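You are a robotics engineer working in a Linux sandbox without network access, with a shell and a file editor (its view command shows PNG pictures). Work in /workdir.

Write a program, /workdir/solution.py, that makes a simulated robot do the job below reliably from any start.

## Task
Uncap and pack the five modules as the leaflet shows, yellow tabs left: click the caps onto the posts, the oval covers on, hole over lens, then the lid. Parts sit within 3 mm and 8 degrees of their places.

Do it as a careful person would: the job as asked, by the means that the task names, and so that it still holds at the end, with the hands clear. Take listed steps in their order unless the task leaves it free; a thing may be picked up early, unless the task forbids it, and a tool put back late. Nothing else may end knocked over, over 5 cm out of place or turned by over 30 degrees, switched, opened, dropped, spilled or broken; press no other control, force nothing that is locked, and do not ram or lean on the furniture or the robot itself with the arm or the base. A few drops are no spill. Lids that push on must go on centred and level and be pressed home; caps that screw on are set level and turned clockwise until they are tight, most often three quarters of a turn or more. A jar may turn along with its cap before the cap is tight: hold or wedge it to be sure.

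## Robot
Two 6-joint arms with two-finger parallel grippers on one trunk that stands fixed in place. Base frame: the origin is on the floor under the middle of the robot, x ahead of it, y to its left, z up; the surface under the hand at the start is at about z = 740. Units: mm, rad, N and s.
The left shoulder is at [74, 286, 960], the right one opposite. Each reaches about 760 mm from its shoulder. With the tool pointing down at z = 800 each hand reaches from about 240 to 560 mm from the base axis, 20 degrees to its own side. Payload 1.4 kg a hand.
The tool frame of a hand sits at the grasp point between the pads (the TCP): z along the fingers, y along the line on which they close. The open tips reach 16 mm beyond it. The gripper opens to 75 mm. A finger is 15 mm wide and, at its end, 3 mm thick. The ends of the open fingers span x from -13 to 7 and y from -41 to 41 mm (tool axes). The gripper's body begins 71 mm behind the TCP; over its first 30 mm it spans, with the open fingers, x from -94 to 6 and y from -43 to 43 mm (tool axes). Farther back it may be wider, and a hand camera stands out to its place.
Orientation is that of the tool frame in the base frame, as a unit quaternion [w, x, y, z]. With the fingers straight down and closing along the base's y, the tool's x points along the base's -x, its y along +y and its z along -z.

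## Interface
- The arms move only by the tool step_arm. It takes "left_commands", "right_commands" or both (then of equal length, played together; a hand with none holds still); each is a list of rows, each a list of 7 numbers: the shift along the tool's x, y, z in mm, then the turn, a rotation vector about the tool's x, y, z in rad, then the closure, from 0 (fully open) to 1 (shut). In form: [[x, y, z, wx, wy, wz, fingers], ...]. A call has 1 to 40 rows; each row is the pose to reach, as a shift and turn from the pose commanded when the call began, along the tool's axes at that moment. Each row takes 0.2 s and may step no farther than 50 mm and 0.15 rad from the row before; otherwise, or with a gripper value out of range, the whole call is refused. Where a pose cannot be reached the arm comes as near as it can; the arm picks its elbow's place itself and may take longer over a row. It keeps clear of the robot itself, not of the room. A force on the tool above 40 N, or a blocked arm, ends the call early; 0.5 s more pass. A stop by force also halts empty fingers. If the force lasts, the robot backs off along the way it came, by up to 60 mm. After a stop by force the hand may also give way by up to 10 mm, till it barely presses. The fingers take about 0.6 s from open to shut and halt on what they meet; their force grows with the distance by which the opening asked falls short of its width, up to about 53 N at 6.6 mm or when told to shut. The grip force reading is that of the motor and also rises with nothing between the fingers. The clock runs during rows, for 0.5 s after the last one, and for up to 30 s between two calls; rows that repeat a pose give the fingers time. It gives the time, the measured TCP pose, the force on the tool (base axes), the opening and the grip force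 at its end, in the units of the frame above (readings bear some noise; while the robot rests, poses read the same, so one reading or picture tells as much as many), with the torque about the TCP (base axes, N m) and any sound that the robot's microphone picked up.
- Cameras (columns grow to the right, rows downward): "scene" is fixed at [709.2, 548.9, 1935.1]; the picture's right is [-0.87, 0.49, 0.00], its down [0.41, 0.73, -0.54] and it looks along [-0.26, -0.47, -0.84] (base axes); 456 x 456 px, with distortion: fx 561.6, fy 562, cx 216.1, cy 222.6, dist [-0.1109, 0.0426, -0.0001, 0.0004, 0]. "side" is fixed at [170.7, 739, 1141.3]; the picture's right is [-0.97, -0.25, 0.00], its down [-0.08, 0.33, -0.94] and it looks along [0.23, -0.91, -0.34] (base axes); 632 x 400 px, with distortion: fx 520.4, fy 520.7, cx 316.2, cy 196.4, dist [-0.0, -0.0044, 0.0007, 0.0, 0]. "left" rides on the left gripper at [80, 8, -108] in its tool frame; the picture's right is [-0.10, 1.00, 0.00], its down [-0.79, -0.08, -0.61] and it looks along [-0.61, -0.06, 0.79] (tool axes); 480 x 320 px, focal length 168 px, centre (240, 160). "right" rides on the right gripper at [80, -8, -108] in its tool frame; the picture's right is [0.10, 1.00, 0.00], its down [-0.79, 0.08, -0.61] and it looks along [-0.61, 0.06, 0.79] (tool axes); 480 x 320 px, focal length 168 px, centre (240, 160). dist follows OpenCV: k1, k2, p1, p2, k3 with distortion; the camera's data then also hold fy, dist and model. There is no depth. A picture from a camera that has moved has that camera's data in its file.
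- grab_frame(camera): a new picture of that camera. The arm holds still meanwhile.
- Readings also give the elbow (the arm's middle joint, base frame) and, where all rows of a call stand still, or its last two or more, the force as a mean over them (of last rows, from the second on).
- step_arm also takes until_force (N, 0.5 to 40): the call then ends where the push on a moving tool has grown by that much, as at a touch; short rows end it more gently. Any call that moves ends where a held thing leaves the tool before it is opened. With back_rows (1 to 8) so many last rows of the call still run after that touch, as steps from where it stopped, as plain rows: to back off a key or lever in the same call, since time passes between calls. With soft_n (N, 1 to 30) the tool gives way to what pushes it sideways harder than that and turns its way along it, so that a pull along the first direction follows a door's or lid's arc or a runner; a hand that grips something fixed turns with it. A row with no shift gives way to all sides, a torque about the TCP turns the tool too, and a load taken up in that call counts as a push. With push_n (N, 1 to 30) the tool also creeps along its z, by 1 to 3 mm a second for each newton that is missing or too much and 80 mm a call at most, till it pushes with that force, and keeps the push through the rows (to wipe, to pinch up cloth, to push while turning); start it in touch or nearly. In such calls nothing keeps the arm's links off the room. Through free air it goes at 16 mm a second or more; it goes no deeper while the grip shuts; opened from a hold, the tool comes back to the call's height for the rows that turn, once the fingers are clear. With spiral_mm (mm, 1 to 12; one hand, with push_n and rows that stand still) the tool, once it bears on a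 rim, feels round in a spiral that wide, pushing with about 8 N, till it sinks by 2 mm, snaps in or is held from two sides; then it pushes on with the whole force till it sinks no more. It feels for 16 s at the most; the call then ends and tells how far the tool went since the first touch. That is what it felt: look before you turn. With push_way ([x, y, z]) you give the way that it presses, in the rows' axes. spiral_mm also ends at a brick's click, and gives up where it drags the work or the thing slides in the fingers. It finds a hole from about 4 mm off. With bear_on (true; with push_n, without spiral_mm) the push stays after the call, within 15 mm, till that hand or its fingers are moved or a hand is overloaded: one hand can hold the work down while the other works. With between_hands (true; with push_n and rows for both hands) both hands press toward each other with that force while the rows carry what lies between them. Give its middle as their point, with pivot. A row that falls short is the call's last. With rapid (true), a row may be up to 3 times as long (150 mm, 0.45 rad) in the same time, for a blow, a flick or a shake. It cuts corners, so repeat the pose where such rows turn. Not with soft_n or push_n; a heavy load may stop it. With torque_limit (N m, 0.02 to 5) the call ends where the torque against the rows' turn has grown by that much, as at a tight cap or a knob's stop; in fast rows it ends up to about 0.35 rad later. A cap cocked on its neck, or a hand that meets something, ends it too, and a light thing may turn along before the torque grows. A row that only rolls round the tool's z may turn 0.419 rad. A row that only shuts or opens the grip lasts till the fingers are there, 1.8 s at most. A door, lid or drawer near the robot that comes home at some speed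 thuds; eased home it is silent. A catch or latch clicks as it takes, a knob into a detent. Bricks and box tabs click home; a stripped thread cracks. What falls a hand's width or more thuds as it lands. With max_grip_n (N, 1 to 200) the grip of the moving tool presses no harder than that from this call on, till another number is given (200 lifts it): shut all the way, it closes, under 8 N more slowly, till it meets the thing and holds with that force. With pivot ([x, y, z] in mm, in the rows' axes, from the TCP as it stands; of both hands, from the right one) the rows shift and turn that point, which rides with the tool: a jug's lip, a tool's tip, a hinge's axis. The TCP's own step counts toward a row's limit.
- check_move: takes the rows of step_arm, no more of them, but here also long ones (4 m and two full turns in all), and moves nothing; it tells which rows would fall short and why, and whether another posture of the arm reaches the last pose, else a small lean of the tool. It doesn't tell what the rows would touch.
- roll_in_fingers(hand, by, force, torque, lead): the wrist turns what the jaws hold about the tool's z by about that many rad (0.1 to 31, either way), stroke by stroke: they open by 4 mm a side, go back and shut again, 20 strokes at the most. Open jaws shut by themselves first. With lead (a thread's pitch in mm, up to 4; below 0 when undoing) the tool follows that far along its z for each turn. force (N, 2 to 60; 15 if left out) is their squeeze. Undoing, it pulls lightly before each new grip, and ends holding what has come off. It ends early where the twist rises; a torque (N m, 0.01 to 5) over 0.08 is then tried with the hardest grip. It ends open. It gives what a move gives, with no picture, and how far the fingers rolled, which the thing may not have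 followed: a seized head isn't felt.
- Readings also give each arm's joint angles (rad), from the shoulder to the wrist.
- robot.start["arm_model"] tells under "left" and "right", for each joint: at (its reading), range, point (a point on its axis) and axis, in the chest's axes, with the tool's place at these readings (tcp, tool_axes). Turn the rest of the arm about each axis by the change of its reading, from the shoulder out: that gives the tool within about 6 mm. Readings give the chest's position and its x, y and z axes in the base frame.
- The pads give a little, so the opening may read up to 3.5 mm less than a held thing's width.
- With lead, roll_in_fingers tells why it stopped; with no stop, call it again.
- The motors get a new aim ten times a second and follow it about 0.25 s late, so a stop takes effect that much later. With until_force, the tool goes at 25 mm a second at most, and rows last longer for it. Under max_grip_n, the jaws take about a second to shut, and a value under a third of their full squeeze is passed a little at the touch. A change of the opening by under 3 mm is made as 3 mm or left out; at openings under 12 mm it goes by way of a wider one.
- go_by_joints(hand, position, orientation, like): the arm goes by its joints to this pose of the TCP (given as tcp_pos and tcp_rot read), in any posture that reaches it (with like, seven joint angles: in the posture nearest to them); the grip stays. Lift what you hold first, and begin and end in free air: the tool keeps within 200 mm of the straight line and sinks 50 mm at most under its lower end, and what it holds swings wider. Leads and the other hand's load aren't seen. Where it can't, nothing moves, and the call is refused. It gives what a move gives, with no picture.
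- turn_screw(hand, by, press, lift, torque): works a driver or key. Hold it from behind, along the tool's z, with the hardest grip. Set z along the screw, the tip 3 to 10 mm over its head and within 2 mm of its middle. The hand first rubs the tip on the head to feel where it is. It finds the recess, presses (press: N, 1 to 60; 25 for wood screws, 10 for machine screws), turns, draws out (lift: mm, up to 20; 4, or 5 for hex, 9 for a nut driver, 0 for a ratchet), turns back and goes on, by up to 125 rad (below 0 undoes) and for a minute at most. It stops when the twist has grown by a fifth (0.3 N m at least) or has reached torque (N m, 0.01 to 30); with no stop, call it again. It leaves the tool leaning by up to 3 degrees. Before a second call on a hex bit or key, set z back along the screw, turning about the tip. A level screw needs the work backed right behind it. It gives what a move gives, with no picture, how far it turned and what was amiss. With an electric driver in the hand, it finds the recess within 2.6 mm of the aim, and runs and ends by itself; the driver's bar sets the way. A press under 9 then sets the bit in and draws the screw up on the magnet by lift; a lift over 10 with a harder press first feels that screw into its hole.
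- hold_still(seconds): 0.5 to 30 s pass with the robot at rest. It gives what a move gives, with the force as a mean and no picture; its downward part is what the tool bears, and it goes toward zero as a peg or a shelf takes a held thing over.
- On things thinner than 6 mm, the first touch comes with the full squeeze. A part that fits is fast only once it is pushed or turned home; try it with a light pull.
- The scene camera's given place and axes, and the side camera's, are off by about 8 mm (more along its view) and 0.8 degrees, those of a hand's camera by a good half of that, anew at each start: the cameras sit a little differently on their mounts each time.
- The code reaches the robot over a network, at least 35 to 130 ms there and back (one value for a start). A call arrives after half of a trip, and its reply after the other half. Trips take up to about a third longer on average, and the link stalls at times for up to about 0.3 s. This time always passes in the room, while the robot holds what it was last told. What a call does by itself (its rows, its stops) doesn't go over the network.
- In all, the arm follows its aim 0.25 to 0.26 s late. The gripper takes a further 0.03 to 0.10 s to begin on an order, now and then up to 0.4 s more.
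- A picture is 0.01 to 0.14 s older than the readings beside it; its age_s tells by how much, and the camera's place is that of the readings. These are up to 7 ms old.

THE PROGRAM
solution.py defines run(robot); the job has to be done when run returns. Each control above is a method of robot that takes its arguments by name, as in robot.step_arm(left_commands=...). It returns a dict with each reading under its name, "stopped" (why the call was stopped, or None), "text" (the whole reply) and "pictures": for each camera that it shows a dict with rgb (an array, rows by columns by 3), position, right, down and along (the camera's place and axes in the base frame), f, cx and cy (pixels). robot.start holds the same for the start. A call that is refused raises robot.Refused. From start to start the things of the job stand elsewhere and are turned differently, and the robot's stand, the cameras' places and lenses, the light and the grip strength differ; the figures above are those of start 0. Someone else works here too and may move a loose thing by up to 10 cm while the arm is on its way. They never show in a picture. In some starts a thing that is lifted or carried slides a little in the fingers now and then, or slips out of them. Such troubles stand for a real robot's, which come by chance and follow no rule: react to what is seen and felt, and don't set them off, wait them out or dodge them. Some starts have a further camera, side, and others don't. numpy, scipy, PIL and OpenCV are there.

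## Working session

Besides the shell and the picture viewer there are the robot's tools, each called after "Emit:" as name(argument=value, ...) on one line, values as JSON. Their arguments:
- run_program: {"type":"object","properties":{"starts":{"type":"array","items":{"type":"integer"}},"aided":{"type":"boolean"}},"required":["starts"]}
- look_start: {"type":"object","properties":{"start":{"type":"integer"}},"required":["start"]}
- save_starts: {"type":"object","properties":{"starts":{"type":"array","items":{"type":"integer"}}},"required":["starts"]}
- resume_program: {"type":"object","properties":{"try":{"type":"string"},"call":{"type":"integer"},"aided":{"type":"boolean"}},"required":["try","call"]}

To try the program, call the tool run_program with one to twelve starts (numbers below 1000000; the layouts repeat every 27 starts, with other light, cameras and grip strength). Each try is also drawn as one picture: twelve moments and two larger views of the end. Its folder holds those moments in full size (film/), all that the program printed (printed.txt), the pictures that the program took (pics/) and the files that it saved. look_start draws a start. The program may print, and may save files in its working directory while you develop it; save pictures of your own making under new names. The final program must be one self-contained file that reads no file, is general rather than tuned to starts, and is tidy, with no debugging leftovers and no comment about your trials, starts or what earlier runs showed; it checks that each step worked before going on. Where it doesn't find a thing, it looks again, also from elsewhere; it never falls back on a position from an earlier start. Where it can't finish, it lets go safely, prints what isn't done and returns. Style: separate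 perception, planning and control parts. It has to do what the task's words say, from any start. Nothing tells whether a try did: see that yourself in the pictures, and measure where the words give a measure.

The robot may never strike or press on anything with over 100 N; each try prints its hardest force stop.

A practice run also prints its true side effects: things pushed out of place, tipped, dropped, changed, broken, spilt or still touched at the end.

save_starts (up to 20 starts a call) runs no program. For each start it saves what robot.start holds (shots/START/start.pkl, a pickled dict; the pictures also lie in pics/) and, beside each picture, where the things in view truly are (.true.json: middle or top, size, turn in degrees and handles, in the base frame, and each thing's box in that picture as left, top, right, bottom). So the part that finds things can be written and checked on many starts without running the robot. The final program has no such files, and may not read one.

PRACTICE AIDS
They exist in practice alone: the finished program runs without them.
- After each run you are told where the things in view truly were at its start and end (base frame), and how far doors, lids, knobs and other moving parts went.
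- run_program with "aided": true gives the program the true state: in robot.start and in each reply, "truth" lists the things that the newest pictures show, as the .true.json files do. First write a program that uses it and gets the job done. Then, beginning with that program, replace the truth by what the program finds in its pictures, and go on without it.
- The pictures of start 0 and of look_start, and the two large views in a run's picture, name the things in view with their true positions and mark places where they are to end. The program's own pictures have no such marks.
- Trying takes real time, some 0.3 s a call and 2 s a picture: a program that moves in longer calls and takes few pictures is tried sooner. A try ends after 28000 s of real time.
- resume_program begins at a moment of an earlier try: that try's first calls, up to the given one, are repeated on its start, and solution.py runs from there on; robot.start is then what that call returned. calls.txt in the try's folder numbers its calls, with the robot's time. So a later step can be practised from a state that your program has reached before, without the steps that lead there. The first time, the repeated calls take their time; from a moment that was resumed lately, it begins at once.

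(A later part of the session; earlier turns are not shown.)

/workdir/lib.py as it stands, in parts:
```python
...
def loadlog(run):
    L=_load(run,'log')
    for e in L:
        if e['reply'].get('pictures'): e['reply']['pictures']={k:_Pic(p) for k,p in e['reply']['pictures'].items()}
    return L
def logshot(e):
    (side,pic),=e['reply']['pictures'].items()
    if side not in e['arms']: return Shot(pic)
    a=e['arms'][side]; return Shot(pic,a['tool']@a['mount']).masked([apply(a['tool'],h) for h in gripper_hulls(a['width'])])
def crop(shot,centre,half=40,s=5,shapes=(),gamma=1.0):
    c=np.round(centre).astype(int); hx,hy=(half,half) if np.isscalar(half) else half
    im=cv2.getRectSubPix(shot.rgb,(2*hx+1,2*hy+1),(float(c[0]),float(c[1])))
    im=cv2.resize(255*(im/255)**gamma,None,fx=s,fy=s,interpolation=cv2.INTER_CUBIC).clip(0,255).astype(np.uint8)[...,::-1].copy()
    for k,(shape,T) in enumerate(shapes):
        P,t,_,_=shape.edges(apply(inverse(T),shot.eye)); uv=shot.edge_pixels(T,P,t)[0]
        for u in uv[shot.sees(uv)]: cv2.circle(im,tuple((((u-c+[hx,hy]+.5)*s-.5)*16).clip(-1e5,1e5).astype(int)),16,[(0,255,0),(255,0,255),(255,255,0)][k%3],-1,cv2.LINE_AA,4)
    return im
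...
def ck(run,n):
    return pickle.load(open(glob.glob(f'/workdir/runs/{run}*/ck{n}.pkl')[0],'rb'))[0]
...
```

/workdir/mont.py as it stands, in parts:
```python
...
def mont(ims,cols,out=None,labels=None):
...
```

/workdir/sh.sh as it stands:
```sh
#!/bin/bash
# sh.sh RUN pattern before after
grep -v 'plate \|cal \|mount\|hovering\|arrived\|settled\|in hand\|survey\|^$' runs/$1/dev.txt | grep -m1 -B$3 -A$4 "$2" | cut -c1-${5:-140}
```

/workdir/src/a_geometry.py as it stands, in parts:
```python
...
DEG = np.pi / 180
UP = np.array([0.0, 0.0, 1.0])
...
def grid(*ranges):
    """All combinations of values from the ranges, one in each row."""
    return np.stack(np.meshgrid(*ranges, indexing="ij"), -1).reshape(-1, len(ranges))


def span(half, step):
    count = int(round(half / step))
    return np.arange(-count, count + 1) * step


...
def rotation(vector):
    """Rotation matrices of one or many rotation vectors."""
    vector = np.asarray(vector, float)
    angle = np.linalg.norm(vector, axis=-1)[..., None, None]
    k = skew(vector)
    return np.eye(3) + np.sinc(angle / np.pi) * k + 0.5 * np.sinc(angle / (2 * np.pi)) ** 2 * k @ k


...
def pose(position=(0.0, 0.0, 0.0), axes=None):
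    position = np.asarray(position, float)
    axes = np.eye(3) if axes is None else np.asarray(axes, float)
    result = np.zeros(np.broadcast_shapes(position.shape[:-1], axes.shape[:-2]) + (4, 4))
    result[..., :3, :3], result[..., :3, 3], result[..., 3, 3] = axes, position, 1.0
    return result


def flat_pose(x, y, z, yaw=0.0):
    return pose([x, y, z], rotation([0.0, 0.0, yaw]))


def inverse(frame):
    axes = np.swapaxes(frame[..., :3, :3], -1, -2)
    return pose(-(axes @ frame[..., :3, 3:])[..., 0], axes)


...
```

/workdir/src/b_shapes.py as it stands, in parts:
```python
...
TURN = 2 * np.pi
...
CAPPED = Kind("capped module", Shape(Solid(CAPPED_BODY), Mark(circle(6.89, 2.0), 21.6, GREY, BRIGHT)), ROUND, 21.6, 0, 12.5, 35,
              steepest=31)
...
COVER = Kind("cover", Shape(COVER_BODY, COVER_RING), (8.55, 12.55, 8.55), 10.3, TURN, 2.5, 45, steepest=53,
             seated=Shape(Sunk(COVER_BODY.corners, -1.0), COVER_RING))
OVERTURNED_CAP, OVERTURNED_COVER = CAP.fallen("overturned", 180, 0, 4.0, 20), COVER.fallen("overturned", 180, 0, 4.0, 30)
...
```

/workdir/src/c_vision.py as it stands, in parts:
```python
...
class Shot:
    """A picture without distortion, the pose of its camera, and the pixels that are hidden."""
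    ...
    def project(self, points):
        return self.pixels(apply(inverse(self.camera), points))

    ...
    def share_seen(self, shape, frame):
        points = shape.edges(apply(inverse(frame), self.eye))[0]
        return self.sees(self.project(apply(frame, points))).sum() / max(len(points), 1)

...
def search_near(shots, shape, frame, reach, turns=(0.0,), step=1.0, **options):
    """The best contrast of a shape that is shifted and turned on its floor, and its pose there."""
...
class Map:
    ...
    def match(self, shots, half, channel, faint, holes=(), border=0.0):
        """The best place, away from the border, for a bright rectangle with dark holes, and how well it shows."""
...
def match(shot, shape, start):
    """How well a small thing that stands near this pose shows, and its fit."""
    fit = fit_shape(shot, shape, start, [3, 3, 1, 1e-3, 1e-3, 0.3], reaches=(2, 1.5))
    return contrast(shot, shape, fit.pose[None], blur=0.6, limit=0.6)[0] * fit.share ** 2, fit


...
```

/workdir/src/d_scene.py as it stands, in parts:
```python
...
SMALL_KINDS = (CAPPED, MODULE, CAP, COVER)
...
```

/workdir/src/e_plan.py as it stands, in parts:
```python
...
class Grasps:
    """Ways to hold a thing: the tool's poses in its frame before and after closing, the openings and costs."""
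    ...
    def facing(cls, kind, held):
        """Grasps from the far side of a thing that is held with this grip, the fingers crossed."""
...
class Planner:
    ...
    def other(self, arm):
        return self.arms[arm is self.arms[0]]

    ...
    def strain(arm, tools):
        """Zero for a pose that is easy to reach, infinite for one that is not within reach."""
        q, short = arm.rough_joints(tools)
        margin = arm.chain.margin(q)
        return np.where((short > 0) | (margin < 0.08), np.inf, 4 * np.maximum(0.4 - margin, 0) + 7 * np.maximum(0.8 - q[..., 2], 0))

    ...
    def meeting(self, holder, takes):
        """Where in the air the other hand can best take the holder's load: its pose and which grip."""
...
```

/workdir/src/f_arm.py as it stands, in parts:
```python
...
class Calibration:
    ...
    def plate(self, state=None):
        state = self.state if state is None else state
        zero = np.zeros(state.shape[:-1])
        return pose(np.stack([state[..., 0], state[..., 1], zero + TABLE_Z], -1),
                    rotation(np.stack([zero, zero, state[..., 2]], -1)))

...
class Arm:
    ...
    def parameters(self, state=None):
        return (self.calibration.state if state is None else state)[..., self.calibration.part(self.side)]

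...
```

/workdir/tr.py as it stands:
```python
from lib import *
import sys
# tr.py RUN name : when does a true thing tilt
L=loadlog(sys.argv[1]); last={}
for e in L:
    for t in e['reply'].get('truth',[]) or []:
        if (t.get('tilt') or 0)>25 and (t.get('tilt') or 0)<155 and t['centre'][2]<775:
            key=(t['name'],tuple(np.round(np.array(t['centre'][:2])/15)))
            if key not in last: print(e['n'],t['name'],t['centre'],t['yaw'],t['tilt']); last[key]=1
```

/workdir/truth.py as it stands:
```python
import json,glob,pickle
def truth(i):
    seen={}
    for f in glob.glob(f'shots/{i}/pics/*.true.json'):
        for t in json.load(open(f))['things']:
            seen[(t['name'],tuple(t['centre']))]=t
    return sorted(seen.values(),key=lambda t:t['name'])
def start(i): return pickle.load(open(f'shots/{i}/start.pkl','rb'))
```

```bash
cd /workdir; for s in 1083 1085 1089 1097; do echo == $s; grep -h "DROP\|TROUBLE\|CRASH\|found\|heard: thud" runs/054_start$s/dev.txt | cut -c1-150 | sed 's/step_arm//' | uniq -c | sed 's/^ *//'; done
```

```text
== 1083
1    found [('cover', 0.54), ('cover', 0.54), ('cover', 0.19), ('cover', 0.39), ('cover', 0.44), ('capped module', 0.34), ('capped module', 0.31), ('cap
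1    found [('cover', 0.49), ('capped module', 0.31)] of 42
1 DROP capped module 156 [432.9   88.   809.01]
1 TROUBLE the capped module was dropped
1    found [('lying capped module', 0.25)] of 12
1 DROP capped module 265 [451.61 145.05 808.33]
1 TROUBLE the capped module was dropped
1    found [('capped module', 0.29)] of 10
1    found [('cover', 0.37)] of 32
1 DROP module 383 [349.28  25.64 807.89]
1 TROUBLE the module was dropped
1    found [('lying module', 0.18)] of 10
1    found [('capped module', 0.28)] of 19
1 TROUBLE the fingers did not close on the module
1 TROUBLE the lying module is not where it was
1    found [('module', 0.21), ('module', 0.17)] of 13
1 TROUBLE the fingers did not close on the module
1 TROUBLE the module does not show clearly
1    # 1890  None ['heard: thud']
1 TROUBLE the module is not where it was
1    found [] of 10
1    found [] of 31
1    found [('module', 0.38)] of 38
1 DROP cover 2050 [ 353.9  -129.97  799.06]
1 TROUBLE the cover was dropped
1    found [('cover', 0.48)] of 8
1 DROP cover 2168 [ 322.91 -170.83  801.98]
1 TROUBLE the cover was dropped
1    found [('cover', 0.46)] of 7
== 1085
1    found [('cover', 0.54), ('cover', 0.53), ('cover', 0.54), ('capped module', 0.45), ('cover', 0.47), ('cover', 0.57), ('capped module', 0.23), ('cap
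1 DROP capped module 121 [464.01  85.99 805.91]
1 TROUBLE the capped module was dropped
1    found [('lying capped module', 0.2)] of 17
1 DROP capped module 232 [438.47 108.89 809.5 ]
1 TROUBLE the capped module was dropped
1    found [('lying capped module', 0.16)] of 20
1 TROUBLE what seemed a lying capped module is a lying module
1 TROUBLE the lying capped module seems to be out of reach
1    found [('lying cap', 0.13), ('lying capped module', 0.25)] of 18
1    found [] of 48
1    found [] of 37
1 TROUBLE what seemed a lying cap is a lying capped module
1    found [('lying cap', 0.15)] of 22
1    found [('lying capped module', 0.36), ('lying capped module', 0.2), ('lying cap', 0.16)] of 11
1 TROUBLE what seemed a lying capped module is a lying module
1 TROUBLE what seemed a lying capped module is a module
1 TROUBLE no cap is in sight
1    found [('lying capped module', 0.45), ('cap', 0.17)] of 51
1    found [('lying capped module', 0.24)] of 51
1 TROUBLE what seemed a lying capped module is a lying cap
1 TROUBLE what seemed a lying capped module is a module
1 TROUBLE what seemed a lying cap is a lying capped module
1 DROP module 634 [351.66   7.87 794.82]
1 TROUBLE the module was dropped
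1    found [('lying capped module', 0.25)] of 20
1    found [] of 33
1    found [('lying capped module', 0.18), ('lying capped module', 0.15), ('lying capped module', 0.18)] of 49
1 TROUBLE no module is in sight
1    found [] of 22
1    found [('lying module', 0.15)] of 38
1 TROUBLE the lying module is not where it was
1    found [('module', 0.19), ('lying module', 0.2)] of 17
1 TROUBLE what seemed a lying module is a module
1 TROUBLE what seemed a module is a lying capped module
1 TROUBLE no module is in sight
1    found [('module', 0.12), ('lying capped module', 0.12)] of 39
1 TROUBLE what seemed a module is a lying cap
1 TROUBLE no module is in sight
1    found [] of 48
1    found [] of 31
1 TROUBLE no module is in sight
1    found [] of 46
1    found [] of 42
1 TROUBLE no module is in sight
1    found [] of 29
1    found [('module', 0.14)] of 51
1 TROUBLE the module seems to be out of reach
1    found [('lying cover', 0.47), ('lying cover', 0.13)] of 12
1    found [('cover', 0.4), ('overturned cover', 0.21)] of 44
1    found [('module', 0.15)] of 34
1 DROP cover 1209 [ 551.89 -102.69  796.77]
1 TROUBLE the cover was dropped
1    found [('lying cover', 0.44)] of 16
1    found [('lying cover', 0.15), ('cover', 0.52)] of 11
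1    found [('overturned cover', 0.24), ('lying module', 0.14), ('overturned cover', 0.14), ('cover', 0.34)] of 50
1    found [('lying capped module', 0.19)] of 34
1 DROP cover 1386 [437.96  45.81 798.99]
== 1089
1    found [('cover', 0.53), ('cover', 0.55), ('cover', 0.58), ('cover', 0.6), ('cover', 0.59), ('capped module', 0.35), ('capped module', 0.3), ('cappe
1 DROP capped module 122 [461.15 232.17 808.19]
1 TROUBLE the capped module was dropped
1    found [('capped module', 0.26)] of 15
1 DROP capped module 280 [501.81 155.19 811.77]
1 TROUBLE the capped module was dropped
1    found [('lying capped module', 0.44)] of 15
1 DROP module 475 [364.54  18.2  809.66]
1 TROUBLE the module was dropped
1    found [('module', 0.32)] of 13
1    found [('lying module', 0.18)] of 48
1    found [('lying capped module', 0.43)] of 14
1    found [('lying capped module', 0.24)] of 11
1    found [('lying module', 0.17)] of 45
1    found [('capped module', 0.24)] of 12
1    found [] of 43
1    found [('module', 0.13)] of 60
1 TROUBLE the module is not where it was
1    found [] of 14
1    found [('module', 0.13)] of 44
1 TROUBLE the module is not where it was
1    found [] of 16
1    found [('lying module', 0.17)] of 49
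1 TROUBLE the lying module is not where it was
1    found [] of 18
1    found [] of 59
1    found [('lying module', 0.14)] of 31
1 TROUBLE the left hand was stopped: stopped in row 6 (left hand): the held thing left the tool; the commanded pose is now the measured one
1 TROUBLE the lying module slipped out of the fingers
1    found [] of 18
1    found [] of 55
1    found [('lying module', 0.2)] of 40
1    found [('module', 0.46)] of 24
1 TROUBLE the module is not where it was
1    found [('module', 0.5)] of 19
1 DROP cover 1343 [ 445.46 -117.28  797.46]
1 TROUBLE the cover was dropped
1    found [('lying cover', 0.43)] of 12
1 DROP cover 1474 [525.42 -16.59 797.75]
1 TROUBLE the cover was dropped
1    found [('cover', 0.51)] of 9
1 TROUBLE the cover finds no way into its seat
1    found [('cover', 0.5), ('lying cover', 0.37), ('lying cover', 0.37), ('cover', 0.19), ('lying cover', 0.4)] of 20
== 1097
1    found [('cover', 0.59), ('cover', 0.59), ('cover', 0.46), ('cover', 0.34), ('cover', 0.6), ('capped module', 0.35), ('capped module', 0.26), ('capp
1 DROP capped module 121 [395.28 126.75 809.87]
1 TROUBLE the capped module was dropped
1    found [] of 12
1    found [('lying capped module', 0.27)] of 41
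1 TROUBLE the left hand did not get through: stopped in row 7 (left hand): the held thing left the tool; the commanded pose is now the measured one
1 TROUBLE the module slipped out of the fingers
1    found [('module', 0.42), ('module', 0.24)] of 25
1 DROP capped module 283 [482.09 145.49 810.38]
1 TROUBLE the capped module was dropped
1    found [('capped module', 0.16)] of 8
1 DROP module 370 [321.59  40.78 806.07]
1 TROUBLE the module was dropped
1    found [('lying module', 0.18)] of 10
1    found [('cover', 0.59), ('lying cover', 0.17), ('overturned cover', 0.14)] of 43
1    found [('lying module', 0.16), ('lying capped module', 0.25)] of 46
1 TROUBLE what seemed a lying capped module is a lying cap
1 TROUBLE what seemed a lying cap is a lying capped module
1 TROUBLE what seemed a lying capped module is a lying cap
1 TROUBLE the lying cap is not where it was
1    found [('lying capped module', 0.24)] of 13
1    found [('lying module', 0.16)] of 45
1 TROUBLE what seemed a lying capped module is a lying cap
1 TROUBLE what seemed a lying cap is a lying capped module
1 TROUBLE what seemed a lying capped module is a lying cap
1    found [('lying module', 0.21), ('cap', 0.4), ('lying module', 0.14), ('lying module', 0.15), ('lying capped module', 0.23), ('lying cap', 0.12)] of
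1 TROUBLE what seemed a lying module is a lying capped module
1 TROUBLE what seemed a lying module is a lying cap
1 TROUBLE no module is in sight
1    found [('lying module', 0.2), ('lying capped module', 0.18)] of 31
1    found [('module', 0.51)] of 23
1 TROUBLE no module is in sight
1    found [] of 0
1 TROUBLE no module is in sight
1    found [] of 0
1 TROUBLE no module is in sight
1    found [] of 0
1 TROUBLE no module is in sight
1    found [] of 0
1 TROUBLE no module is in sight
1    found [] of 0
1 TROUBLE no module is in sight
1    found [] of 0
1 TROUBLE no module is in sight
1    found [] of 0
1 TROUBLE no module is in sight
1    found [] of 0
1 DROP cover 1247 [ 418.35 -165.41  797.78]
1 TROUBLE the cover was dropped
1    found [('overturned cover', 0.56), ('lying cover', 0.15)] of 12
1 DROP cover 1334 [ 346.87 -103.97  802.59]
1 TROUBLE the cover was dropped
1    found [('cover', 0.14), ('overturned cover', 0.15), ('lying cover', 0.32)] of 18
1 TROUBLE the hands find no place to meet
1 TROUBLE the lying cover is not where it was
1    found [('cover', 0.13)] of 6
1    found [('lying capped module', 0.23)] of 36
```

```bash
cd /workdir && grep -h " top " runs/054_*/dev.txt | awk '{print $2}' | sort -n | tr '\n' ' '; for r in runs/054_*; do echo $r $(grep -o "heard: [a-z]*" $r/dev.txt | cut -d' ' -f2 | cut -c1-3 | tr '\n' ' '); python tr.py $(basename $r); done
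```

```text
-1.7 -1.5 -1.4 -1.3 -1.2 -1.1 -1.1 -1.1 -1.0 -0.9 -0.9 -0.8 -0.8 -0.7 -0.7 -0.6 -0.3 -0.3 -0.3 -0.1 0.3 0.4 0.4 0.9 1.0 runs/054_start1083 pop sna pop sna pop sna pop sna pop sna thu sna sna sna sna
155 sample module [389.0, 135.0, 753.0] 55.0 91
155 round transport cap [394.0, 131.0, 753.0] 55.0 91
591 sample module [387.0, 160.0, 755.0] 11.0 34
591 round transport cap [391.0, 160.0, 761.0] 7.0 34
runs/054_start1085 pop sna pop sna pop sna sna
120 sample module [490.0, 171.0, 753.0] -83.0 90
120 round transport cap [483.0, 170.0, 753.0] -83.0 90
502 sample module [488.0, 173.0, 769.0] -88.0 90
505 sample module [416.0, 239.0, 764.0] 7.0 133
505 round transport cap [414.0, 235.0, 759.0] 5.0 133
506 sample module [426.0, 254.0, 761.0] -28.0 90
506 round transport cap [423.0, 248.0, 761.0] -28.0 90
633 sample module [309.0, 16.0, 752.0] -104.0 90
runs/054_start1089 pop sna pop sna pop sna pop sna pop sna pop sna sna sna sna sna sna sna
279 sample module [526.0, 182.0, 753.0] 80.0 90
279 round transport cap [532.0, 181.0, 753.0] 80.0 90
474 sample module [296.0, 1.0, 752.0] 103.0 90
533 sample module [528.0, 239.0, 756.0] 108.0 61
533 round transport cap [536.0, 239.0, 760.0] 113.0 54
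534 sample module [539.0, 238.0, 752.0] 87.0 90
534 round transport cap [548.0, 238.0, 752.0] 88.0 90
557 sample module [488.0, 261.0, 771.0] 132.0 54
558 round transport cap [500.0, 264.0, 758.0] 132.0 67
559 sample module [501.0, 265.0, 752.0] 111.0 90
559 round transport cap [509.0, 268.0, 752.0] 112.0 90
624 sample module [485.0, 256.0, 756.0] 137.0 43
624 round transport cap [490.0, 258.0, 761.0] 146.0 43
1256 sample module [297.0, -32.0, 756.0] -166.0 44
1342 oval face cover [440.0, -75.0, 749.0] 59.0 90
1836 oval face cover [366.0, -75.0, 768.0] -40.0 26
runs/054_start1097 pop sna pop sna pop sna pop sna sna sna sna sna
120 sample module [343.0, 196.0, 753.0] -119.0 93
120 round transport cap [349.0, 193.0, 752.0] -119.0 93
369 sample module [280.0, -20.0, 753.0] 116.0 92
826 sample module [297.0, -136.0, 756.0] 122.0 59
827 sample module [302.0, -150.0, 751.0] -83.0 122
902 sample module [292.0, -149.0, 756.0] 105.0 50
```

```bash
cd /workdir && cat > w1.py <<'E'
from lib import *
import sys
# dataset of shots that show fallen things
D=[]
for run in ['054_start1083','054_start1085','054_start1089','054_start1097','052_start557']:
    L=loadlog(run); seen={}
    for e in L:
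        if e['name']!='grab_frame' or e['args']['camera'] not in('left','right'): continue
        T=e['reply'].get('truth') or []; sh=None
        for t in T:
            if not t['name'].startswith(('sample','oval','round')) or (t.get('tilt') or 0)<60 or t['centre'][2]>765: continue
            c=np.array(t['centre'],float)
            mate=[u for u in T if u is not t and u['name'].startswith(('sample','round')) and np.linalg.norm(c-u['centre'])<10 and t['name'][0]!='o']
            if t['name'].startswith('round') and mate: continue
            name='capped module' if mate else {'s':'module','o':'cover','r':'cap'}[t['name'][0]]
            sh=sh or logshot(e)
            if sh.share_seen(CAPPED.shape,pose(c-[0,0,10]))<0.9 or np.linalg.norm(sh.eye-c)>330: continue
            key=(name,tuple((c/8).round())); seen[key]=seen.get(key,0)+1
            if seen[key]>14: continue
            D.append(dict(run=run,n=e['n'],name=name,t=t,c=c,mate=np.array(mate[0]['centre'],float) if mate else None,pic={k:(v.astype(np.uint8) if k=='rgb' else v) for k,v in [(k,list(e['reply']['pictures'].values())[0][k]) for k in list(e['reply']['pictures'].values())[0]]},camera=sh.camera,hidden=np.packbits(sh.hidden),dist=np.linalg.norm(sh.eye-c),key=key))
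pickle.dump(D,open('fallen.pkl','wb'))
import collections
for k,v in collections.Counter((d['run'][-4:],d['name'],tuple(d['c']),d['t']['tilt'],d['t']['yaw']) for d in D).items(): print(k[0],k[1],np.array(k[2]),k[3:],v)
print(D[0]['t'])
E
python w1.py
```

```text
1083 capped module [389. 135. 753.] (90, 49.0) 14
1085 capped module [490. 171. 753.] (90, -83.0) 14
1085 capped module [426. 254. 761.] (90, -28.0) 14
1085 module [309.  16. 752.] (90, -104.0) 14
1089 capped module [526. 182. 753.] (90, 80.0) 14
1089 module [296.   0. 752.] (90, 103.0) 14
1089 capped module [539. 238. 752.] (90, 87.0) 7
1089 capped module [501. 265. 752.] (90, 111.0) 8
1089 module [302.  -2. 752.] (90, 112.0) 14
1089 cover [440. -75. 749.] (90, 59.0) 14
1097 capped module [342. 196. 753.] (90, -122.0) 14
1097 module [280. -22. 752.] (90, 111.0) 14
1097 module [ 302. -150.  751.] (122, -84.0) 13
1097 cover [ 404. -139.  745.] (180, 141.0) 14
1097 cover [ 315. -140.  745.] (180, -146.0) 14
t557 module [522.  93. 752.] (105, -95.0) 14
{'name': 'sample module', 'centre': [389.0, 135.0, 753.0], 'size': [25.0, 25.0, 20.0], 'yaw': 49.0, 'tilt': 90, 'foot_top_z': [738.0, 767.0]}
```

```bash
cd /workdir && cat > w2.py <<'E'
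from lib import *
D=pickle.load(open('fallen.pkl','rb'))
def dshot(d):
    sh=Shot(d['pic'],d['camera']); sh.hidden=np.unpackbits(d['hidden'])[:sh.hidden.size].reshape(sh.hidden.shape); return sh
KIND={k.name:k for b in SMALL_KINDS for k in b.postures}
if __name__=='__main__':
    ims=[];labs=[];keys=[]
    for d in D:
        if (d['run'],d['key']) not in keys: keys.append((d['run'],d['key']))
    for key in keys:
        S=sorted([d for d in D if (d['run'],d['key'])==key],key=lambda d:d['dist'])
        if S[0]['t']['tilt']==180: continue
        for d in (S[0],S[len(S)//3]):
            sh=dshot(d); k=KIND['lying '+d['name']]
            fl=d['c'][2]-(12.6 if d['name']!='cover' else 8.6); fl=min([740,748,750],key=lambda z:abs(z-fl))
            sc,T=search_near([sh],k.shape,flat_pose(*d['c'][:2],fl),9,np.arange(0,TURN,10*DEG),1.5,blur=.8)
            s,fit=match(sh,k.shape,T); h=int(22*168/d['dist']*1.15)
            ims.append(cv2.resize(crop(sh,sh.project(d['c']),h,max(1,round(100/h)),[(k.shape,fit.pose)],.6),(210,210))); labs.append('%s %.2f %.2f %d'%(d['name'][:4],s,fit.share,d['dist']))
    mont(ims,8,'v/a.png',labs)
E
python w2.py
```

```text
(no output)
```

View /workdir/v/a.png

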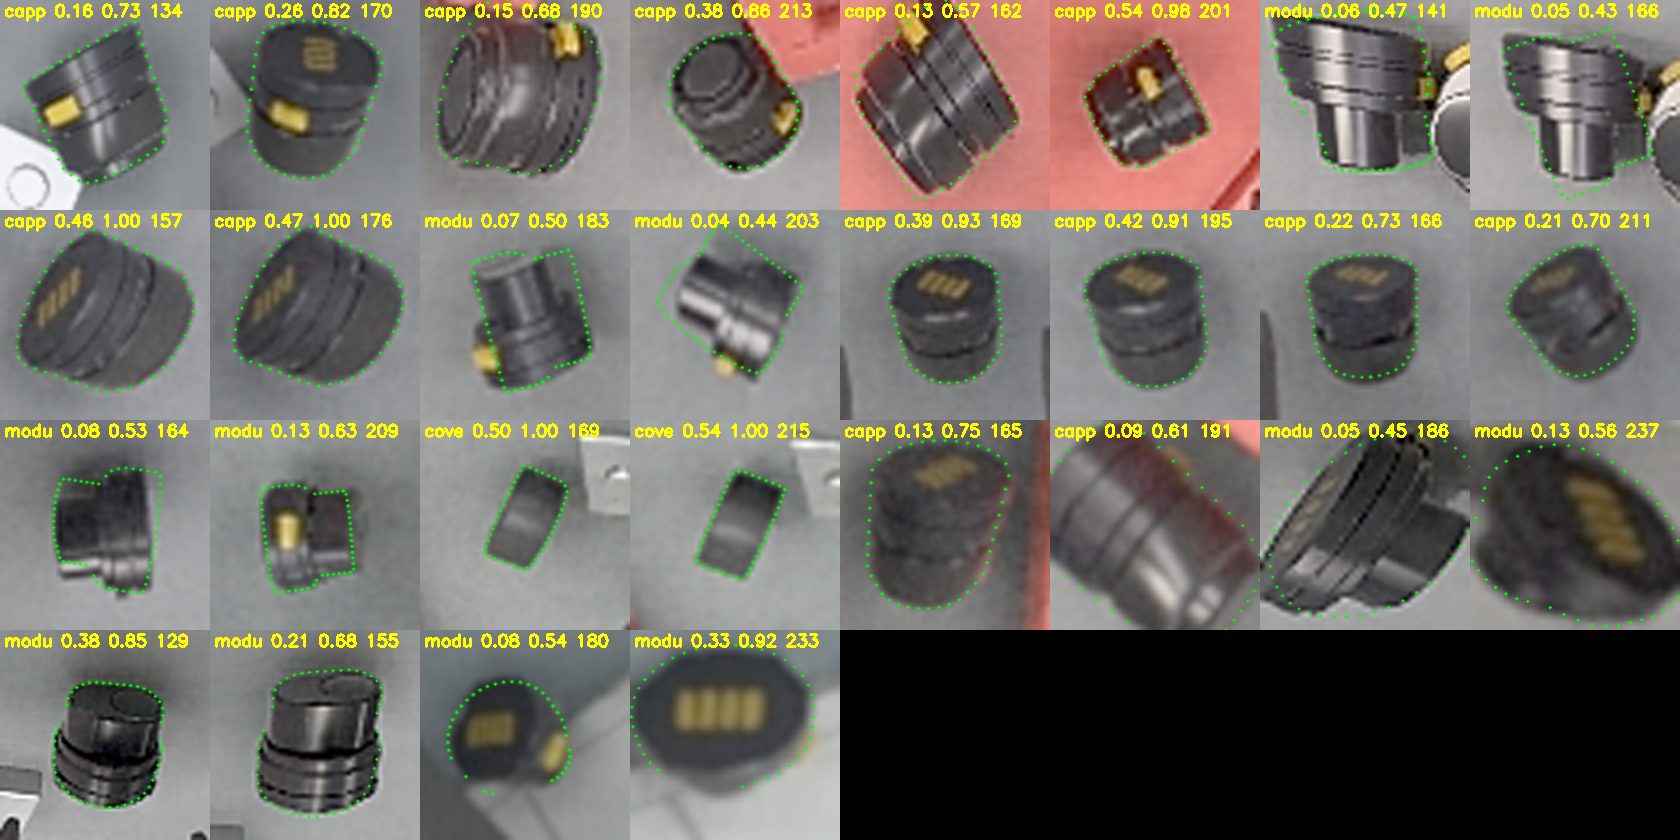

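```bash
cd /workdir && grep -h -A9 "plan lying" runs/054_start1089/dev.txt | grep "plan lying\|closed\|recognise\|TROUBLE" | cut -c1-150 | head -40; python - <<'E'
from lib import *
for run,rng in (('054_start1089',(520,536)),('054_start1089',(548,560)),('054_start1089',(612,626)),('054_start1097',(815,828))):
    L=loadlog(run); print(run)
    for e in L[rng[0]:rng[1]]:
        if e['name']!='step_arm': continue
        side='left' if 'left_commands' in e['args'] else 'right'; a=e['arms'][side]
        T=[t for t in e['reply'].get('truth',[]) if t['name'].startswith('sample') and np.linalg.norm(t['centre']-a['tool'][:3,3])<50]
        print(e['n'],a['tool'][:3,3],'lean %.0f'%(np.degrees(np.arcsin(-a['tool'][2,0]))),a['width'],[(t['centre'],t['tilt']) for t in T])
E
```

```text
  plan lying capped module left cost 2.8 final False lean 8 askew -0 open 41.5 None
    521 recognise lying capped module [523.1 185.6 739.8] yaw -10 err [ 1.1  2.9 -0.5] yaw -90.4 
  plan lying capped module left cost 3.3 final False lean 8 askew -0 open 41.5 None
    546 recognise lying capped module [535.  237.7 741.5] yaw -4 err [-0.  -0.6  2.2] yaw -91.3 
  plan lying capped module left cost 1.9 final False lean 8 askew -0 open 41.5 None
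    608 recognise lying capped module [496.7 263.7 739.6] yaw 22 err [-0.6  0.2  0.3] yaw -89.1 
  plan lying module left cost 3.2 final False lean 0 askew -0 open 40.9 None
    1029 recognise lying module [296.6   1.9 739.9] yaw -171 err [-4.2  1.1 -0.6] yaw 85.7 
  plan lying module left cost 3.0 final False lean 0 askew -0 open 40.9 None
TROUBLE the lying module is not where it was
  plan lying module left cost 3.0 final False lean 0 askew -0 open 40.9 None
    1125 recognise lying module [296.6   1.4 740.4] yaw -171 err [-4.2  0.7 -0.2] yaw 85.8 
  plan lying module left cost 3.0 final False lean 0 askew -0 open 40.9 None
    1131 recognise lying module [296.9   1.1 741. ] yaw -165 err [-3.7 -0.2  0.5] yaw 92.4 
  plan lying module left cost 0.2 final False lean 22 askew -0 open 40.9 None
    1229 recognise lying module [304.6  -3.9 740.2] yaw 112 err [ 0.8  2.6 -0.3] yaw 0.2 
  plan lying module left cost 0.0 final False lean 45 askew 0 open 40.9 None
    1238 recognise lying module [309.   -3.  739.2] yaw -134 err [ 3.7 -4.4 -1.3] yaw 114.4 
  plan lying module left cost 1.0 final False lean 15 askew -0 open 40.9 None
    1241 recognise lying module [303.   -0.6 740.1] yaw -157 err [-3.4 -0.5 -0.4] yaw 90.8 
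  plan lying module left cost 2.0 final False lean 0 askew -0 open 40.9 None
    1247 recognise lying module [302.1  -1.8 741. ] yaw -155 err [-4.3 -1.8  0.5] yaw 92.8 
  plan lying cover left cost 2.4 final False lean 45 askew 90 open 41.0 None
    1809 recognise lying cover [439.  -75.1 741.4] yaw -118 err [-1.1 -0.3  1. ] yaw -177.0 
  plan lying cover right cost 1.5 final False lean 38 askew 90 open 41.0 None
    1814 recognise lying cover [438.2 -74.5 741.1] yaw 61 err [-1.7  0.7  0.7] yaw 2.4 
  plan lying cover left cost 2.6 final False lean 45 askew 90 open 41.0 None
    1820 recognise lying cover [439.  -74.8 740.9] yaw -117 err [-1.   0.1  0.4] yaw -176.0 
  plan lying cover right cost 1.9 final False lean 38 askew 90 open 41.0 None
    1825 recognise lying cover [438.  -75.8 741.4] yaw -119 err [-2.1 -0.9  1. ] yaw -177.8 
054_start1089
522 [521.44 185.75 798.27] lean 7 41.8 [([526.0, 182.0, 753.0], 90)]
524 [521.22 184.35 784.23] lean 7 41.8 [([526.0, 182.0, 753.0], 90)]
526 [521.7  183.62 758.19] lean 7 41.8 [([526.0, 182.0, 753.0], 90)]
527 [520.83 183.   757.64] lean 7 41.8 [([526.0, 182.0, 753.0], 90)]
528 [521.81 182.78 759.81] lean 7 41.8 [([526.0, 182.0, 753.0], 90)]
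529 [523.12 182.31 762.89] lean 8 24.8 [([526.0, 181.0, 753.0], 90)]
530 [523.39 182.05 784.52] lean 8 24.8 [([525.0, 181.0, 775.0], 90)]
531 [521.06 234.9  825.38] lean 41 24.8 [([529.0, 234.0, 819.0], 57)]
532 [515.1  239.28 783.01] lean 44 24.8 [([524.0, 239.0, 776.0], 54)]
533 [521.08 239.34 762.22] lean 45 24.8 [([528.0, 239.0, 756.0], 61)]
534 [519.06 240.16 757.05] lean 45 41.6 [([539.0, 238.0, 752.0], 90)]
535 [518.23 239.98 797.3 ] lean 45 41.8 [([539.0, 238.0, 752.0], 90)]
536 [496.38 240.33 823.94] lean 20 74.8 []
054_start1089
549 [531.15 238.43 788.43] lean 7 41.8 [([539.0, 238.0, 752.0], 90)]
551 [531.96 238.54 763.94] lean 7 41.8 [([539.0, 238.0, 752.0], 90)]
552 [533.84 239.11 765.16] lean 7 41.8 [([539.0, 238.0, 752.0], 90)]
553 [533.63 239.43 765.01] lean 7 41.8 [([539.0, 238.0, 752.0], 90)]
554 [533.56 239.44 764.76] lean 7 24.1 [([540.0, 239.0, 752.0], 90)]
555 [532.33 239.61 788.05] lean 7 24.1 [([538.0, 239.0, 775.0], 90)]
556 [484.79 253.15 821.29] lean 41 24.1 [([496.0, 257.0, 814.0], 57)]
557 [475.81 256.71 778.76] lean 44 24.1 [([488.0, 261.0, 771.0], 54)]
558 [480.81 257.9  761.7 ] lean 46 24.1 [([493.0, 262.0, 755.0], 67)]
559 [480.56 258.3  757.86] lean 46 40.9 [([501.0, 265.0, 752.0], 90)]
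054_start1089
613 [494.23 264.09 757.68] lean -8 43.3 [([501.0, 265.0, 752.0], 90)]
614 [504.55 263.79 763.58] lean -6 43.3 [([501.0, 265.0, 752.0], 90)]
615 [501.66 263.66 762.51] lean -7 43.3 [([501.0, 265.0, 752.0], 90)]
616 [497.39 263.77 760.06] lean -8 43.3 [([501.0, 265.0, 752.0], 90)]
617 [503.97 263.6  763.87] lean -7 43.3 [([501.0, 265.0, 752.0], 90)]
618 [496.72 263.76 759.68] lean -8 43.3 [([501.0, 265.0, 752.0], 90)]
619 [498.63 263.71 760.76] lean -8 43.3 [([501.0, 265.0, 752.0], 90)]
620 [501.92 263.47 762.67] lean -7 24.1 [([502.0, 263.0, 753.0], 90)]
621 [500.83 263.27 784.98] lean -7 24.1 [([501.0, 263.0, 775.0], 90)]
622 [498.9  251.84 826.99] lean 32 24.1 [([504.0, 254.0, 819.0], 52)]
623 [476.23 253.35 783.86] lean 44 24.1 [([484.0, 255.0, 778.0], 39)]
624 [477.67 254.36 762.35] lean 45 24.1 [([485.0, 256.0, 756.0], 43)]
625 [477.5  254.74 757.29] lean 45 41.2 [([475.0, 253.0, 750.0], 0)]
626 [476.61 254.63 797.67] lean 44 41.2 [([475.0, 253.0, 750.0], 0)]
054_start1097
817 [281.86 -20.15 801.04] lean 15 41.3 [([280.0, -22.0, 752.0], 90)]
819 [282.38 -21.59 788.82] lean 15 41.3 [([280.0, -22.0, 752.0], 90)]
821 [282.69 -21.75 763.07] lean 15 41.3 [([280.0, -22.0, 752.0], 90)]
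822 [283.35 -21.03 762.87] lean 15 24.7 [([280.0, -21.0, 752.0], 90)]
823 [283.59 -20.07 785.01] lean 15 24.7 [([280.0, -21.0, 774.0], 90)]
824 [297.76 -90.77 823.7 ] lean 31 24.7 [([299.0, -97.0, 815.0], 73)]
825 [ 291.82 -124.86  780.89] lean 44 24.7 [([296.0, -133.0, 775.0], 60)]
826 [ 292.78 -127.51  761.47] lean 45 24.4 [([297.0, -136.0, 756.0], 59)]
827 [ 292.92 -127.73  761.66] lean 45 41.6 [([302.0, -150.0, 751.0], 122)]
828 [ 291.61 -125.44  800.59] lean 45 41.6 []
```

```bash
cd /workdir && ./sh.sh 054_start1097 "no place to meet" 14 16 170; ./sh.sh 054_start1089 "finds no way" 50 3 170 | grep "DIP\|plan\|foot\|inspect"; ./sh.sh 054_start1083 "did not close on the module" 12 22 170
```

```text
    push 8 [ 3.3 -2.9  7.1] [340.18  28.81 783.92] 16.9
    push 14 [ 2.1 -1.8  8.9] [340.34  28.92 783.84] 16.9
   # 1503 step_arm None ['heard: snap']
    push 19 [ 2.9 -2.2 16.6] [340.27  29.45 782.27] 16.9
    1505 held cover [343.3  28.6 762.4] yaw -90 err [-0.7 -1.4  0.6] yaw -0.1 front 5.95
    DOWN cover [-0.1  0.  -0.6  0.5 -0.2  0.1] -0.5 1
checkpoint 1507 cpu 543
checkpoint 1507 cpu 543
  plan overturned cover right cost 0.0 final False lean 0 askew 0 open 29.1 None
    1510 recognise overturned cover [ 403.4 -140.7  740. ] yaw 141 err [-0.6 -1.7  0.2] yaw -0.2 
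    1512 sight overturned cover [ 402.4 -139.9  741.4] yaw 140 err [-1.6 -0.9  1.5] yaw -1.0 
    1514 sight overturned cover [ 402.2 -139.4  741.2] yaw 140 err [-1.8 -0.4  1.4] yaw -0.9 
    closed 16.9 expected 17.1
    1518 held overturned cover [ 401.9 -139.3  764. ] yaw 140 err [-2.1 -0.3  2.1] yaw 0.9 
TROUBLE the hands find no place to meet
checkpoint 1518 cpu 545
    stands [-1.16 -1.69  1.66]
    1528 recognise overturned cover [ 313.  -141.2  740.7] yaw -147 err [-2.  -1.2  0.9] yaw -0.8 
  plan lying cover left cost 9.3 final False lean 15 askew -90 open 33.0 None
TROUBLE the lying cover is not where it was
checkpoint 1538 cpu 547
   found [('cover', 0.13)] of 6
   found [('lying capped module', 0.23)] of 36
checkpoint 1581 cpu 599
  plan cover left cost 3.4 final True lean 8 askew 0 open 23.1 [343.44  62.07 762.99]
    1585 recognise cover [ 345.6 -103.3  742.1] yaw -124 err [-2.4 -0.3  2.2] yaw 1.8 front 0.51
    1587 sight cover [ 344.9 -103.5  741.8] yaw -125 err [-3.1 -0.5  2. ] yaw 1.2 front 0.77
    1589 sight cover [ 344.7 -103.4  742. ] yaw -125 err [-3.4 -0.4  2.2] yaw 0.7 front 1.02
    closed 16.6 expected 17.2
    1605 held cover [ 344.9 -100.   762.4] yaw -125 err [-3.  -0.1  2.5] yaw 0.6 front 1.02
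  deliver cover 3 cost 0.4 False
    DIP cover [ 0.  -3.2] calls 32 [ -0.4  -1.3  -2.2 -10.8   0.1   0.6] 0.2 true [ 1  0 12] yaw -93 -91 tilt 9 2 mod [397 146 761]
    DIP cover [3.2 0. ] calls 13 [-0.3  1.8 -1.2 -8.7  0.4  0.5] 0.6 true [ 6 -1 14] yaw -93 -92 tilt 7 1 mod [397 146 761]
    1770 inspect True 751.0 module [397.4 145.7 751. ] yaw -93 err [ 0.4 -0.3 -0. ] yaw -1.1 front 1.00
    DIP cover [-3.2  0. ] calls 24 [ -0.1   0.6  -1.3 -10.5   1.6  -0.7] 1.0 true [ 5 -1 14] yaw -94 -92 tilt 9 0 mod [397 147 761]
    776 sight module [331.7 259.3 750.1] yaw 109 err [-1.3 -0.6  2.1] yaw -1.6 front 1.00
    closed 13.3 expected 14.1
    782 held module [331.7 259.  774. ] yaw 110 err [-1.3 -0.9  2. ] yaw -0.8 front 1.00
  deliver module 2 cost 0.9 False
    stands [-0.09  3.42  1.53]
    792 recognise module [274.9 -16.8 741. ] yaw 1 err [-0.1 -1.8  1. ] yaw -0.5 front 1.00
checkpoint 792 cpu 182
  plan module right cost 0.7 final True lean 0 askew 0 open 26.0 [345.3  -20.17 750.98]
    797 recognise module [275.9 -16.4 741.4] yaw 3 err [ 0.9 -1.4  1.4] yaw 2.1 front 1.00
    799 sight module [275.9 -16.4 740.8] yaw 2 err [ 0.9 -1.4  0.8] yaw 0.6 front 1.00
    801 sight module [275.7 -16.2 740.6] yaw -2 err [ 0.7 -1.2  0.6] yaw -2.8 front 1.00
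    closed 24.1 expected 14.0
TROUBLE the fingers did not close on the module
checkpoint 805 cpu 184
  plan module right cost 0.9 final True lean 15 askew 0 open 26.0 [345.3  -20.17 750.98]
    808 recognise module [275.4 142.3 741.3] yaw 58 err [ 0.4 -0.6  1.3] yaw 4.5 front 1.00
    810 sight module [275.2 142.1 740.8] yaw 55 err [ 0.3 -0.8  0.8] yaw 2.5 front 1.00
    812 sight module [275.2 142.3 740.5] yaw 55 err [ 0.2 -0.6  0.5] yaw 2.4 front 1.00
    closed 13.3 expected 14.0
    816 held module [275.  140.5 762.4] yaw 55 err [ 1.2 -0.5  1.4] yaw 2.0 front 1.00
  deliver module 2 cost 0.7 True
checkpoint 821 cpu 186
    DIP module [0. 0.] calls 5 [ 1.4 -1.5 -5.5 -1.1 -0.7  0.2] -5.2 
    push 4 [ 1.3 -0.2 11.5] [343.34 -20.18 778.87] 13.3
    DOWN module [ 0.4 -0.3  1.2 -0.3 -0.2 -0.1] 1.3 0
checkpoint 829 cpu 186
    831 inspect True 751.0 module [345.7 -18.6 751. ] yaw -89 err [ 0.7 -0.6 -0. ] yaw 3.3 front 1.00
checkpoint 831 cpu 186
  plan lying module right cost 0.5 final False lean 38 askew 0 open 40.9 None
TROUBLE the lying module is not where it was
checkpoint 840 cpu 189
   found [('module', 0.21), ('module', 0.17)] of 13
checkpoint 852 cpu 196
  plan module right cost 1.1 final True lean 8 askew 0 open 26.0 [345.13  13.43 750.98]
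    857 recognise module [357.6  38.5 752. ] yaw 33 err [ -1.4   3.5 -10. ] yaw -1.7 front 1.00
```

```bash
cd /workdir && awk '/857 recognise/{f=1} f' runs/054_start1083/dev.txt | grep -v 'plate \|cal \|mount\|hovering\|arrived\|settled\|in hand\|survey\|^$\|checkpoint\|sight\|push' | head -70 | cut -c1-150
```

```text
    857 recognise module [357.6  38.5 752. ] yaw 33 err [ -1.4   3.5 -10. ] yaw -1.7 front 1.00
  plan module right cost 1.6 final True lean 0 askew 0 open 26.0 [345.13  13.43 750.98]
    861 recognise module [355.9  35.5 753.3] yaw 40 err [-3.1  0.5 -8.7] yaw 5.5 front 1.00
    closed 24.1 expected 14.0
TROUBLE the fingers did not close on the module
  plan module left cost 12.0 final False lean 0 askew 0 open 26.0 [275. 140. 740.]
    878 recognise module [275.6 -16.4 740.4] yaw 6 err [ 0.6 -1.4  0.4] yaw -3.3 front 1.00
    closed 13.7 expected 14.2
    891 held module [276.1 -17.2 763.9] yaw 6 err [ 0.2 -1.2  1.9] yaw -1.9 front 1.00
  deliver module 3 cost 12.0 False
    stands [-1.97  1.34  2.21]
    901 recognise module [273.  141.6 741. ] yaw 140 err [-0.  -0.4  1. ] yaw -2.4 front 1.00
  plan module left cost 12.0 final False lean 0 askew 0 open 26.0 [275. 140. 740.]
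    903 recognise module [272.3 140.8 741.3] yaw 134 err [-0.7 -1.2  1.3] yaw -8.2 front 1.00
    closed 13.7 expected 14.1
    911 held module [274.3 140.8 765.6] yaw 141 err [-0.8 -1.1  2.6] yaw -0.0 front 1.00
  deliver module 3 cost 12.0 False
    stands [-3.26  1.03  2.19]
    920 recognise module [271.5 141.  741.1] yaw 139 err [-0.5 -1.   1.1] yaw -1.3 front 1.00
  plan module left cost 12.0 final False lean 0 askew 0 open 26.0 [275. 140. 740.]
    922 recognise module [271.3 140.7 741.6] yaw 131 err [-0.7 -1.3  1.6] yaw -9.0 front 1.00
    closed 13.3 expected 14.2
    937 held module [271.2 140.8 764.7] yaw 141 err [-0.8 -1.2  1.7] yaw 1.2 front 1.00
  deliver module 3 cost 12.0 False
    stands [-2.62  1.62  1.94]
    946 recognise module [272.  142.1 740.9] yaw 136 err [-1.  -0.9  0.9] yaw -2.6 front 1.00
  plan module left cost 12.0 final False lean 0 askew 0 open 26.0 [275. 140. 740.]
    948 recognise module [271.6 142.  741.3] yaw 130 err [-1.4 -1.   1.3] yaw -8.6 front 1.00
    closed 13.3 expected 14.2
    957 held module [272.9 141.1 765.2] yaw 139 err [-0.1 -0.9  2.2] yaw 1.0 front 1.00
  deliver module 3 cost 12.0 False
    stands [-2.87  1.68  1.81]
    966 recognise module [271.9 141.8 741. ] yaw 135 err [-0.1 -1.2  1. ] yaw -4.4 front 1.00
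  plan module left cost 12.0 final False lean 0 askew 0 open 26.0 [275. 140. 740.]
    968 recognise module [271.4 141.3 741.3] yaw 129 err [-0.6 -1.7  1.3] yaw -10.3 front 1.00
    closed 13.3 expected 14.1
    977 held module [271.  141.4 763.7] yaw 140 err [-1.  -1.6  1.7] yaw -0.1 front 1.00
  deliver module 3 cost 12.0 False
    stands [-0.55  0.52  1.77]
    986 recognise module [274.3 140.5 741.2] yaw 139 err [-0.7 -1.5  1.2] yaw -1.1 front 1.00
  plan module left cost 12.0 final False lean 0 askew 0 open 26.0 [275. 140. 740.]
    988 recognise module [273.5 140.8 741.6] yaw 135 err [-1.5 -1.2  1.6] yaw -4.6 front 1.00
    closed 13.3 expected 14.2
    999 held module [274.1 140.6 765.2] yaw 140 err [ 0.2 -1.3  2.2] yaw -0.4 front 1.00
  deliver module 3 cost 12.0 False
    stands [-3.16  1.01  1.62]
    1008 recognise module [271.4 141.1 741.3] yaw 141 err [-0.6 -0.9  1.3] yaw 0.8 front 1.00
  plan module left cost 12.0 final False lean 0 askew 0 open 26.0 [275. 140. 740.]
    1010 recognise module [271.2 141.1 741.7] yaw 135 err [-0.8 -0.9  1.7] yaw -5.2 front 1.00
    closed 13.3 expected 14.2
    1025 held module [273.  140.1 765.8] yaw 141 err [-1.  -1.9  1.8] yaw 0.6 front 1.00
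  deliver module 3 cost 12.0 False
    stands [-3.34  1.59  1.72]
    1034 recognise module [271.4 141.8 741.1] yaw 137 err [-0.6 -1.2  1.1] yaw -2.0 front 1.00
  plan module left cost 12.0 final False lean 0 askew 0 open 26.0 [275. 140. 740.]
    1036 recognise module [271.2 141.8 741.8] yaw 131 err [-0.8 -1.2  1.8] yaw -7.9 front 1.00
    closed 13.7 expected 14.0
    1044 held module [269.5 142.3 763.4] yaw 140 err [-0.4 -1.7  2.4] yaw 0.6 front 1.00
  deliver module 3 cost 12.0 False
    stands [-4.38  1.66  1.73]
    1053 recognise module [271.  141.7 741.2] yaw 136 err [-1.  -1.3  1.2] yaw -3.4 front 1.00
  plan module left cost 12.0 final False lean 0 askew 0 open 26.0 [275. 140. 740.]
    1055 recognise module [270.7 141.8 741.7] yaw 131 err [-1.3 -1.2  1.7] yaw -8.4 front 1.00
    closed 13.3 expected 14.1
    1065 held module [270.2 141.9 763. ] yaw 140 err [-0.8 -1.2  2. ] yaw 1.3 front 1.00
  deliver module 3 cost 12.0 False
    stands [-0.49  2.32  1.84]
    1075 recognise module [273.7 141.9 741. ] yaw 18 err [-2.3 -2.1  1. ] yaw -0.8 front 1.00
  plan module left cost 12.0 final False lean 0 askew 0 open 26.0 [275. 140. 740.]
    1077 recognise module [274.1 142.9 740.3] yaw 12 err [-1.9 -1.   0.3] yaw -6.8 front 1.00
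```

```bash
cd /workdir && cat > w3.py <<'E'
from lib import *
job=ck('054_start1097',1518); P=job.planner; h=job.right
lp=h.load_pose.copy(); h.load_pose=lp@OVERTURNED_COVER.rest
print(h.load_pose)
takes=Grasps.facing(COVER,inverse(h.load_pose))
import inspect
try: print(P.meeting(h,takes)[0])
except Trouble as t: print(t)
for t in job.scene.things: print(t.kind.name,t.place,t.seat)
job.scene.things=[h.load]
try: print(P.meeting(h,takes)[0])
except Trouble as t: print(t)
print(job.scene.leaflet[:3,3],job.scene.plate[:3,3]); print(job.left.parameters()[:6],job.right.parameters()[:6])
E
python w3.py
```

```text
[[ 0.    1.   -0.   -1.68]
 [-1.    0.   -0.   -0.05]
 [-0.    0.    1.    8.63]
 [ 0.    0.    0.    1.  ]]
the hands find no place to meet
blister [343.29  28.47 749.99] 0
lid [ 202.49 -174.9   739.78] None
cover [342.98 -38.73 762.99] 0
cover [343.29  28.47 762.99] 2
cap [418.54  28.6  761.7 ] 2
module [341.88 -39.65 750.99] 0
cap [418.44 -16.4  761.7 ] 1
cover [343.13  -5.13 762.99] 1
module [341.67  -4.29 750.99] 1
cap [418.63  73.6  761.7 ] 3
module [342.1   28.42 750.99] 2
cap [418.73 118.6  761.7 ] 4
lying capped module [337.94 200.68 739.62] None
module [344.22  61.03 750.99] 3
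overturned cover [ 401.89 -139.3   763.98] None
lying cover [430.95  42.74 749.71] None
the hands find no place to meet
[538.44  82.28 740.  ] [418.54  28.6  740.  ]
[ 0.   -0.   -0.01 -0.   -0.01 -0.01] [-0.   -0.02  0.    0.05 -0.02  0.04]
```

```bash
cd /workdir && grep -h -A12 -m1 "plan overturned" runs/045_start1/dev.txt | grep "plan \|meeting"; cat > w3.py <<'E'
from lib import *
job=ck('054_start1097',1518); P=job.planner
def test(holder,load_pose,kind):
    holder.load_pose=load_pose; self=P
    takes=Grasps.facing(kind,inverse(load_pose))
    taker, upright = self.other(holder), inverse(holder.load_pose)[2, 2] < 0
    toward = holder.chain.mirror * (1 if upright else -1)
    x, bearing, tilt, spin = G= grid([340, 380], span(40 * DEG, 10 * DEG), np.arange(55, 130, 7.5) * DEG, np.arange(0, TURN, 10 * DEG)).T
    axes = rotation(np.outer(bearing, UP)) @ rotation(np.outer(-toward * tilt, [1, 0, 0])) @ rotation(np.outer(spin, UP))
    frames = pose(np.column_stack([x, 0 * x, 870 + 0 * x]), axes)
    held = self.strain(holder, frames @ inverse(holder.load_pose))
    back = pose([0, 0, -60 if upright else 60])
    tk=np.maximum(self.strain(taker, frames[:, None] @ takes.grips), self.strain(taker, frames[:, None] @ back @ takes.grips))
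    total=held[:,None]+tk
    for t in np.unique(tilt):
        m=tilt==t; print('%.0f'%(t/DEG),'held %.1f'%held[m].min(),'taker',tk[m].min(0),'total',total[m].min(0))
h=job.right; h.load=h.load
test(h,h.load_pose@OVERTURNED_COVER.rest,COVER)
E
python w3.py
```

```text
  plan overturned cover right cost 2.6 final False lean 15 askew 45 open 34.8 None
  meeting [380.   0. 870.] [-0.34  0.94  0.09]
55 held inf taker [0. 0. 0. 0.] total [inf inf inf inf]
63 held inf taker [0. 0. 0. 0.] total [inf inf inf inf]
70 held inf taker [0. 0. 0. 0.] total [inf inf inf inf]
78 held inf taker [0. 0. 0. 0.] total [inf inf inf inf]
85 held inf taker [0.65 0.29 0.65 0.29] total [inf inf inf inf]
92 held 0.7 taker [inf 0.8 inf 0.8] total [inf inf inf inf]
100 held 0.0 taker [inf inf inf inf] total [inf inf inf inf]
108 held 0.0 taker [inf inf inf inf] total [inf inf inf inf]
115 held 0.0 taker [inf inf inf inf] total [inf inf inf inf]
123 held 0.0 taker [inf inf inf inf] total [inf inf inf inf]
```

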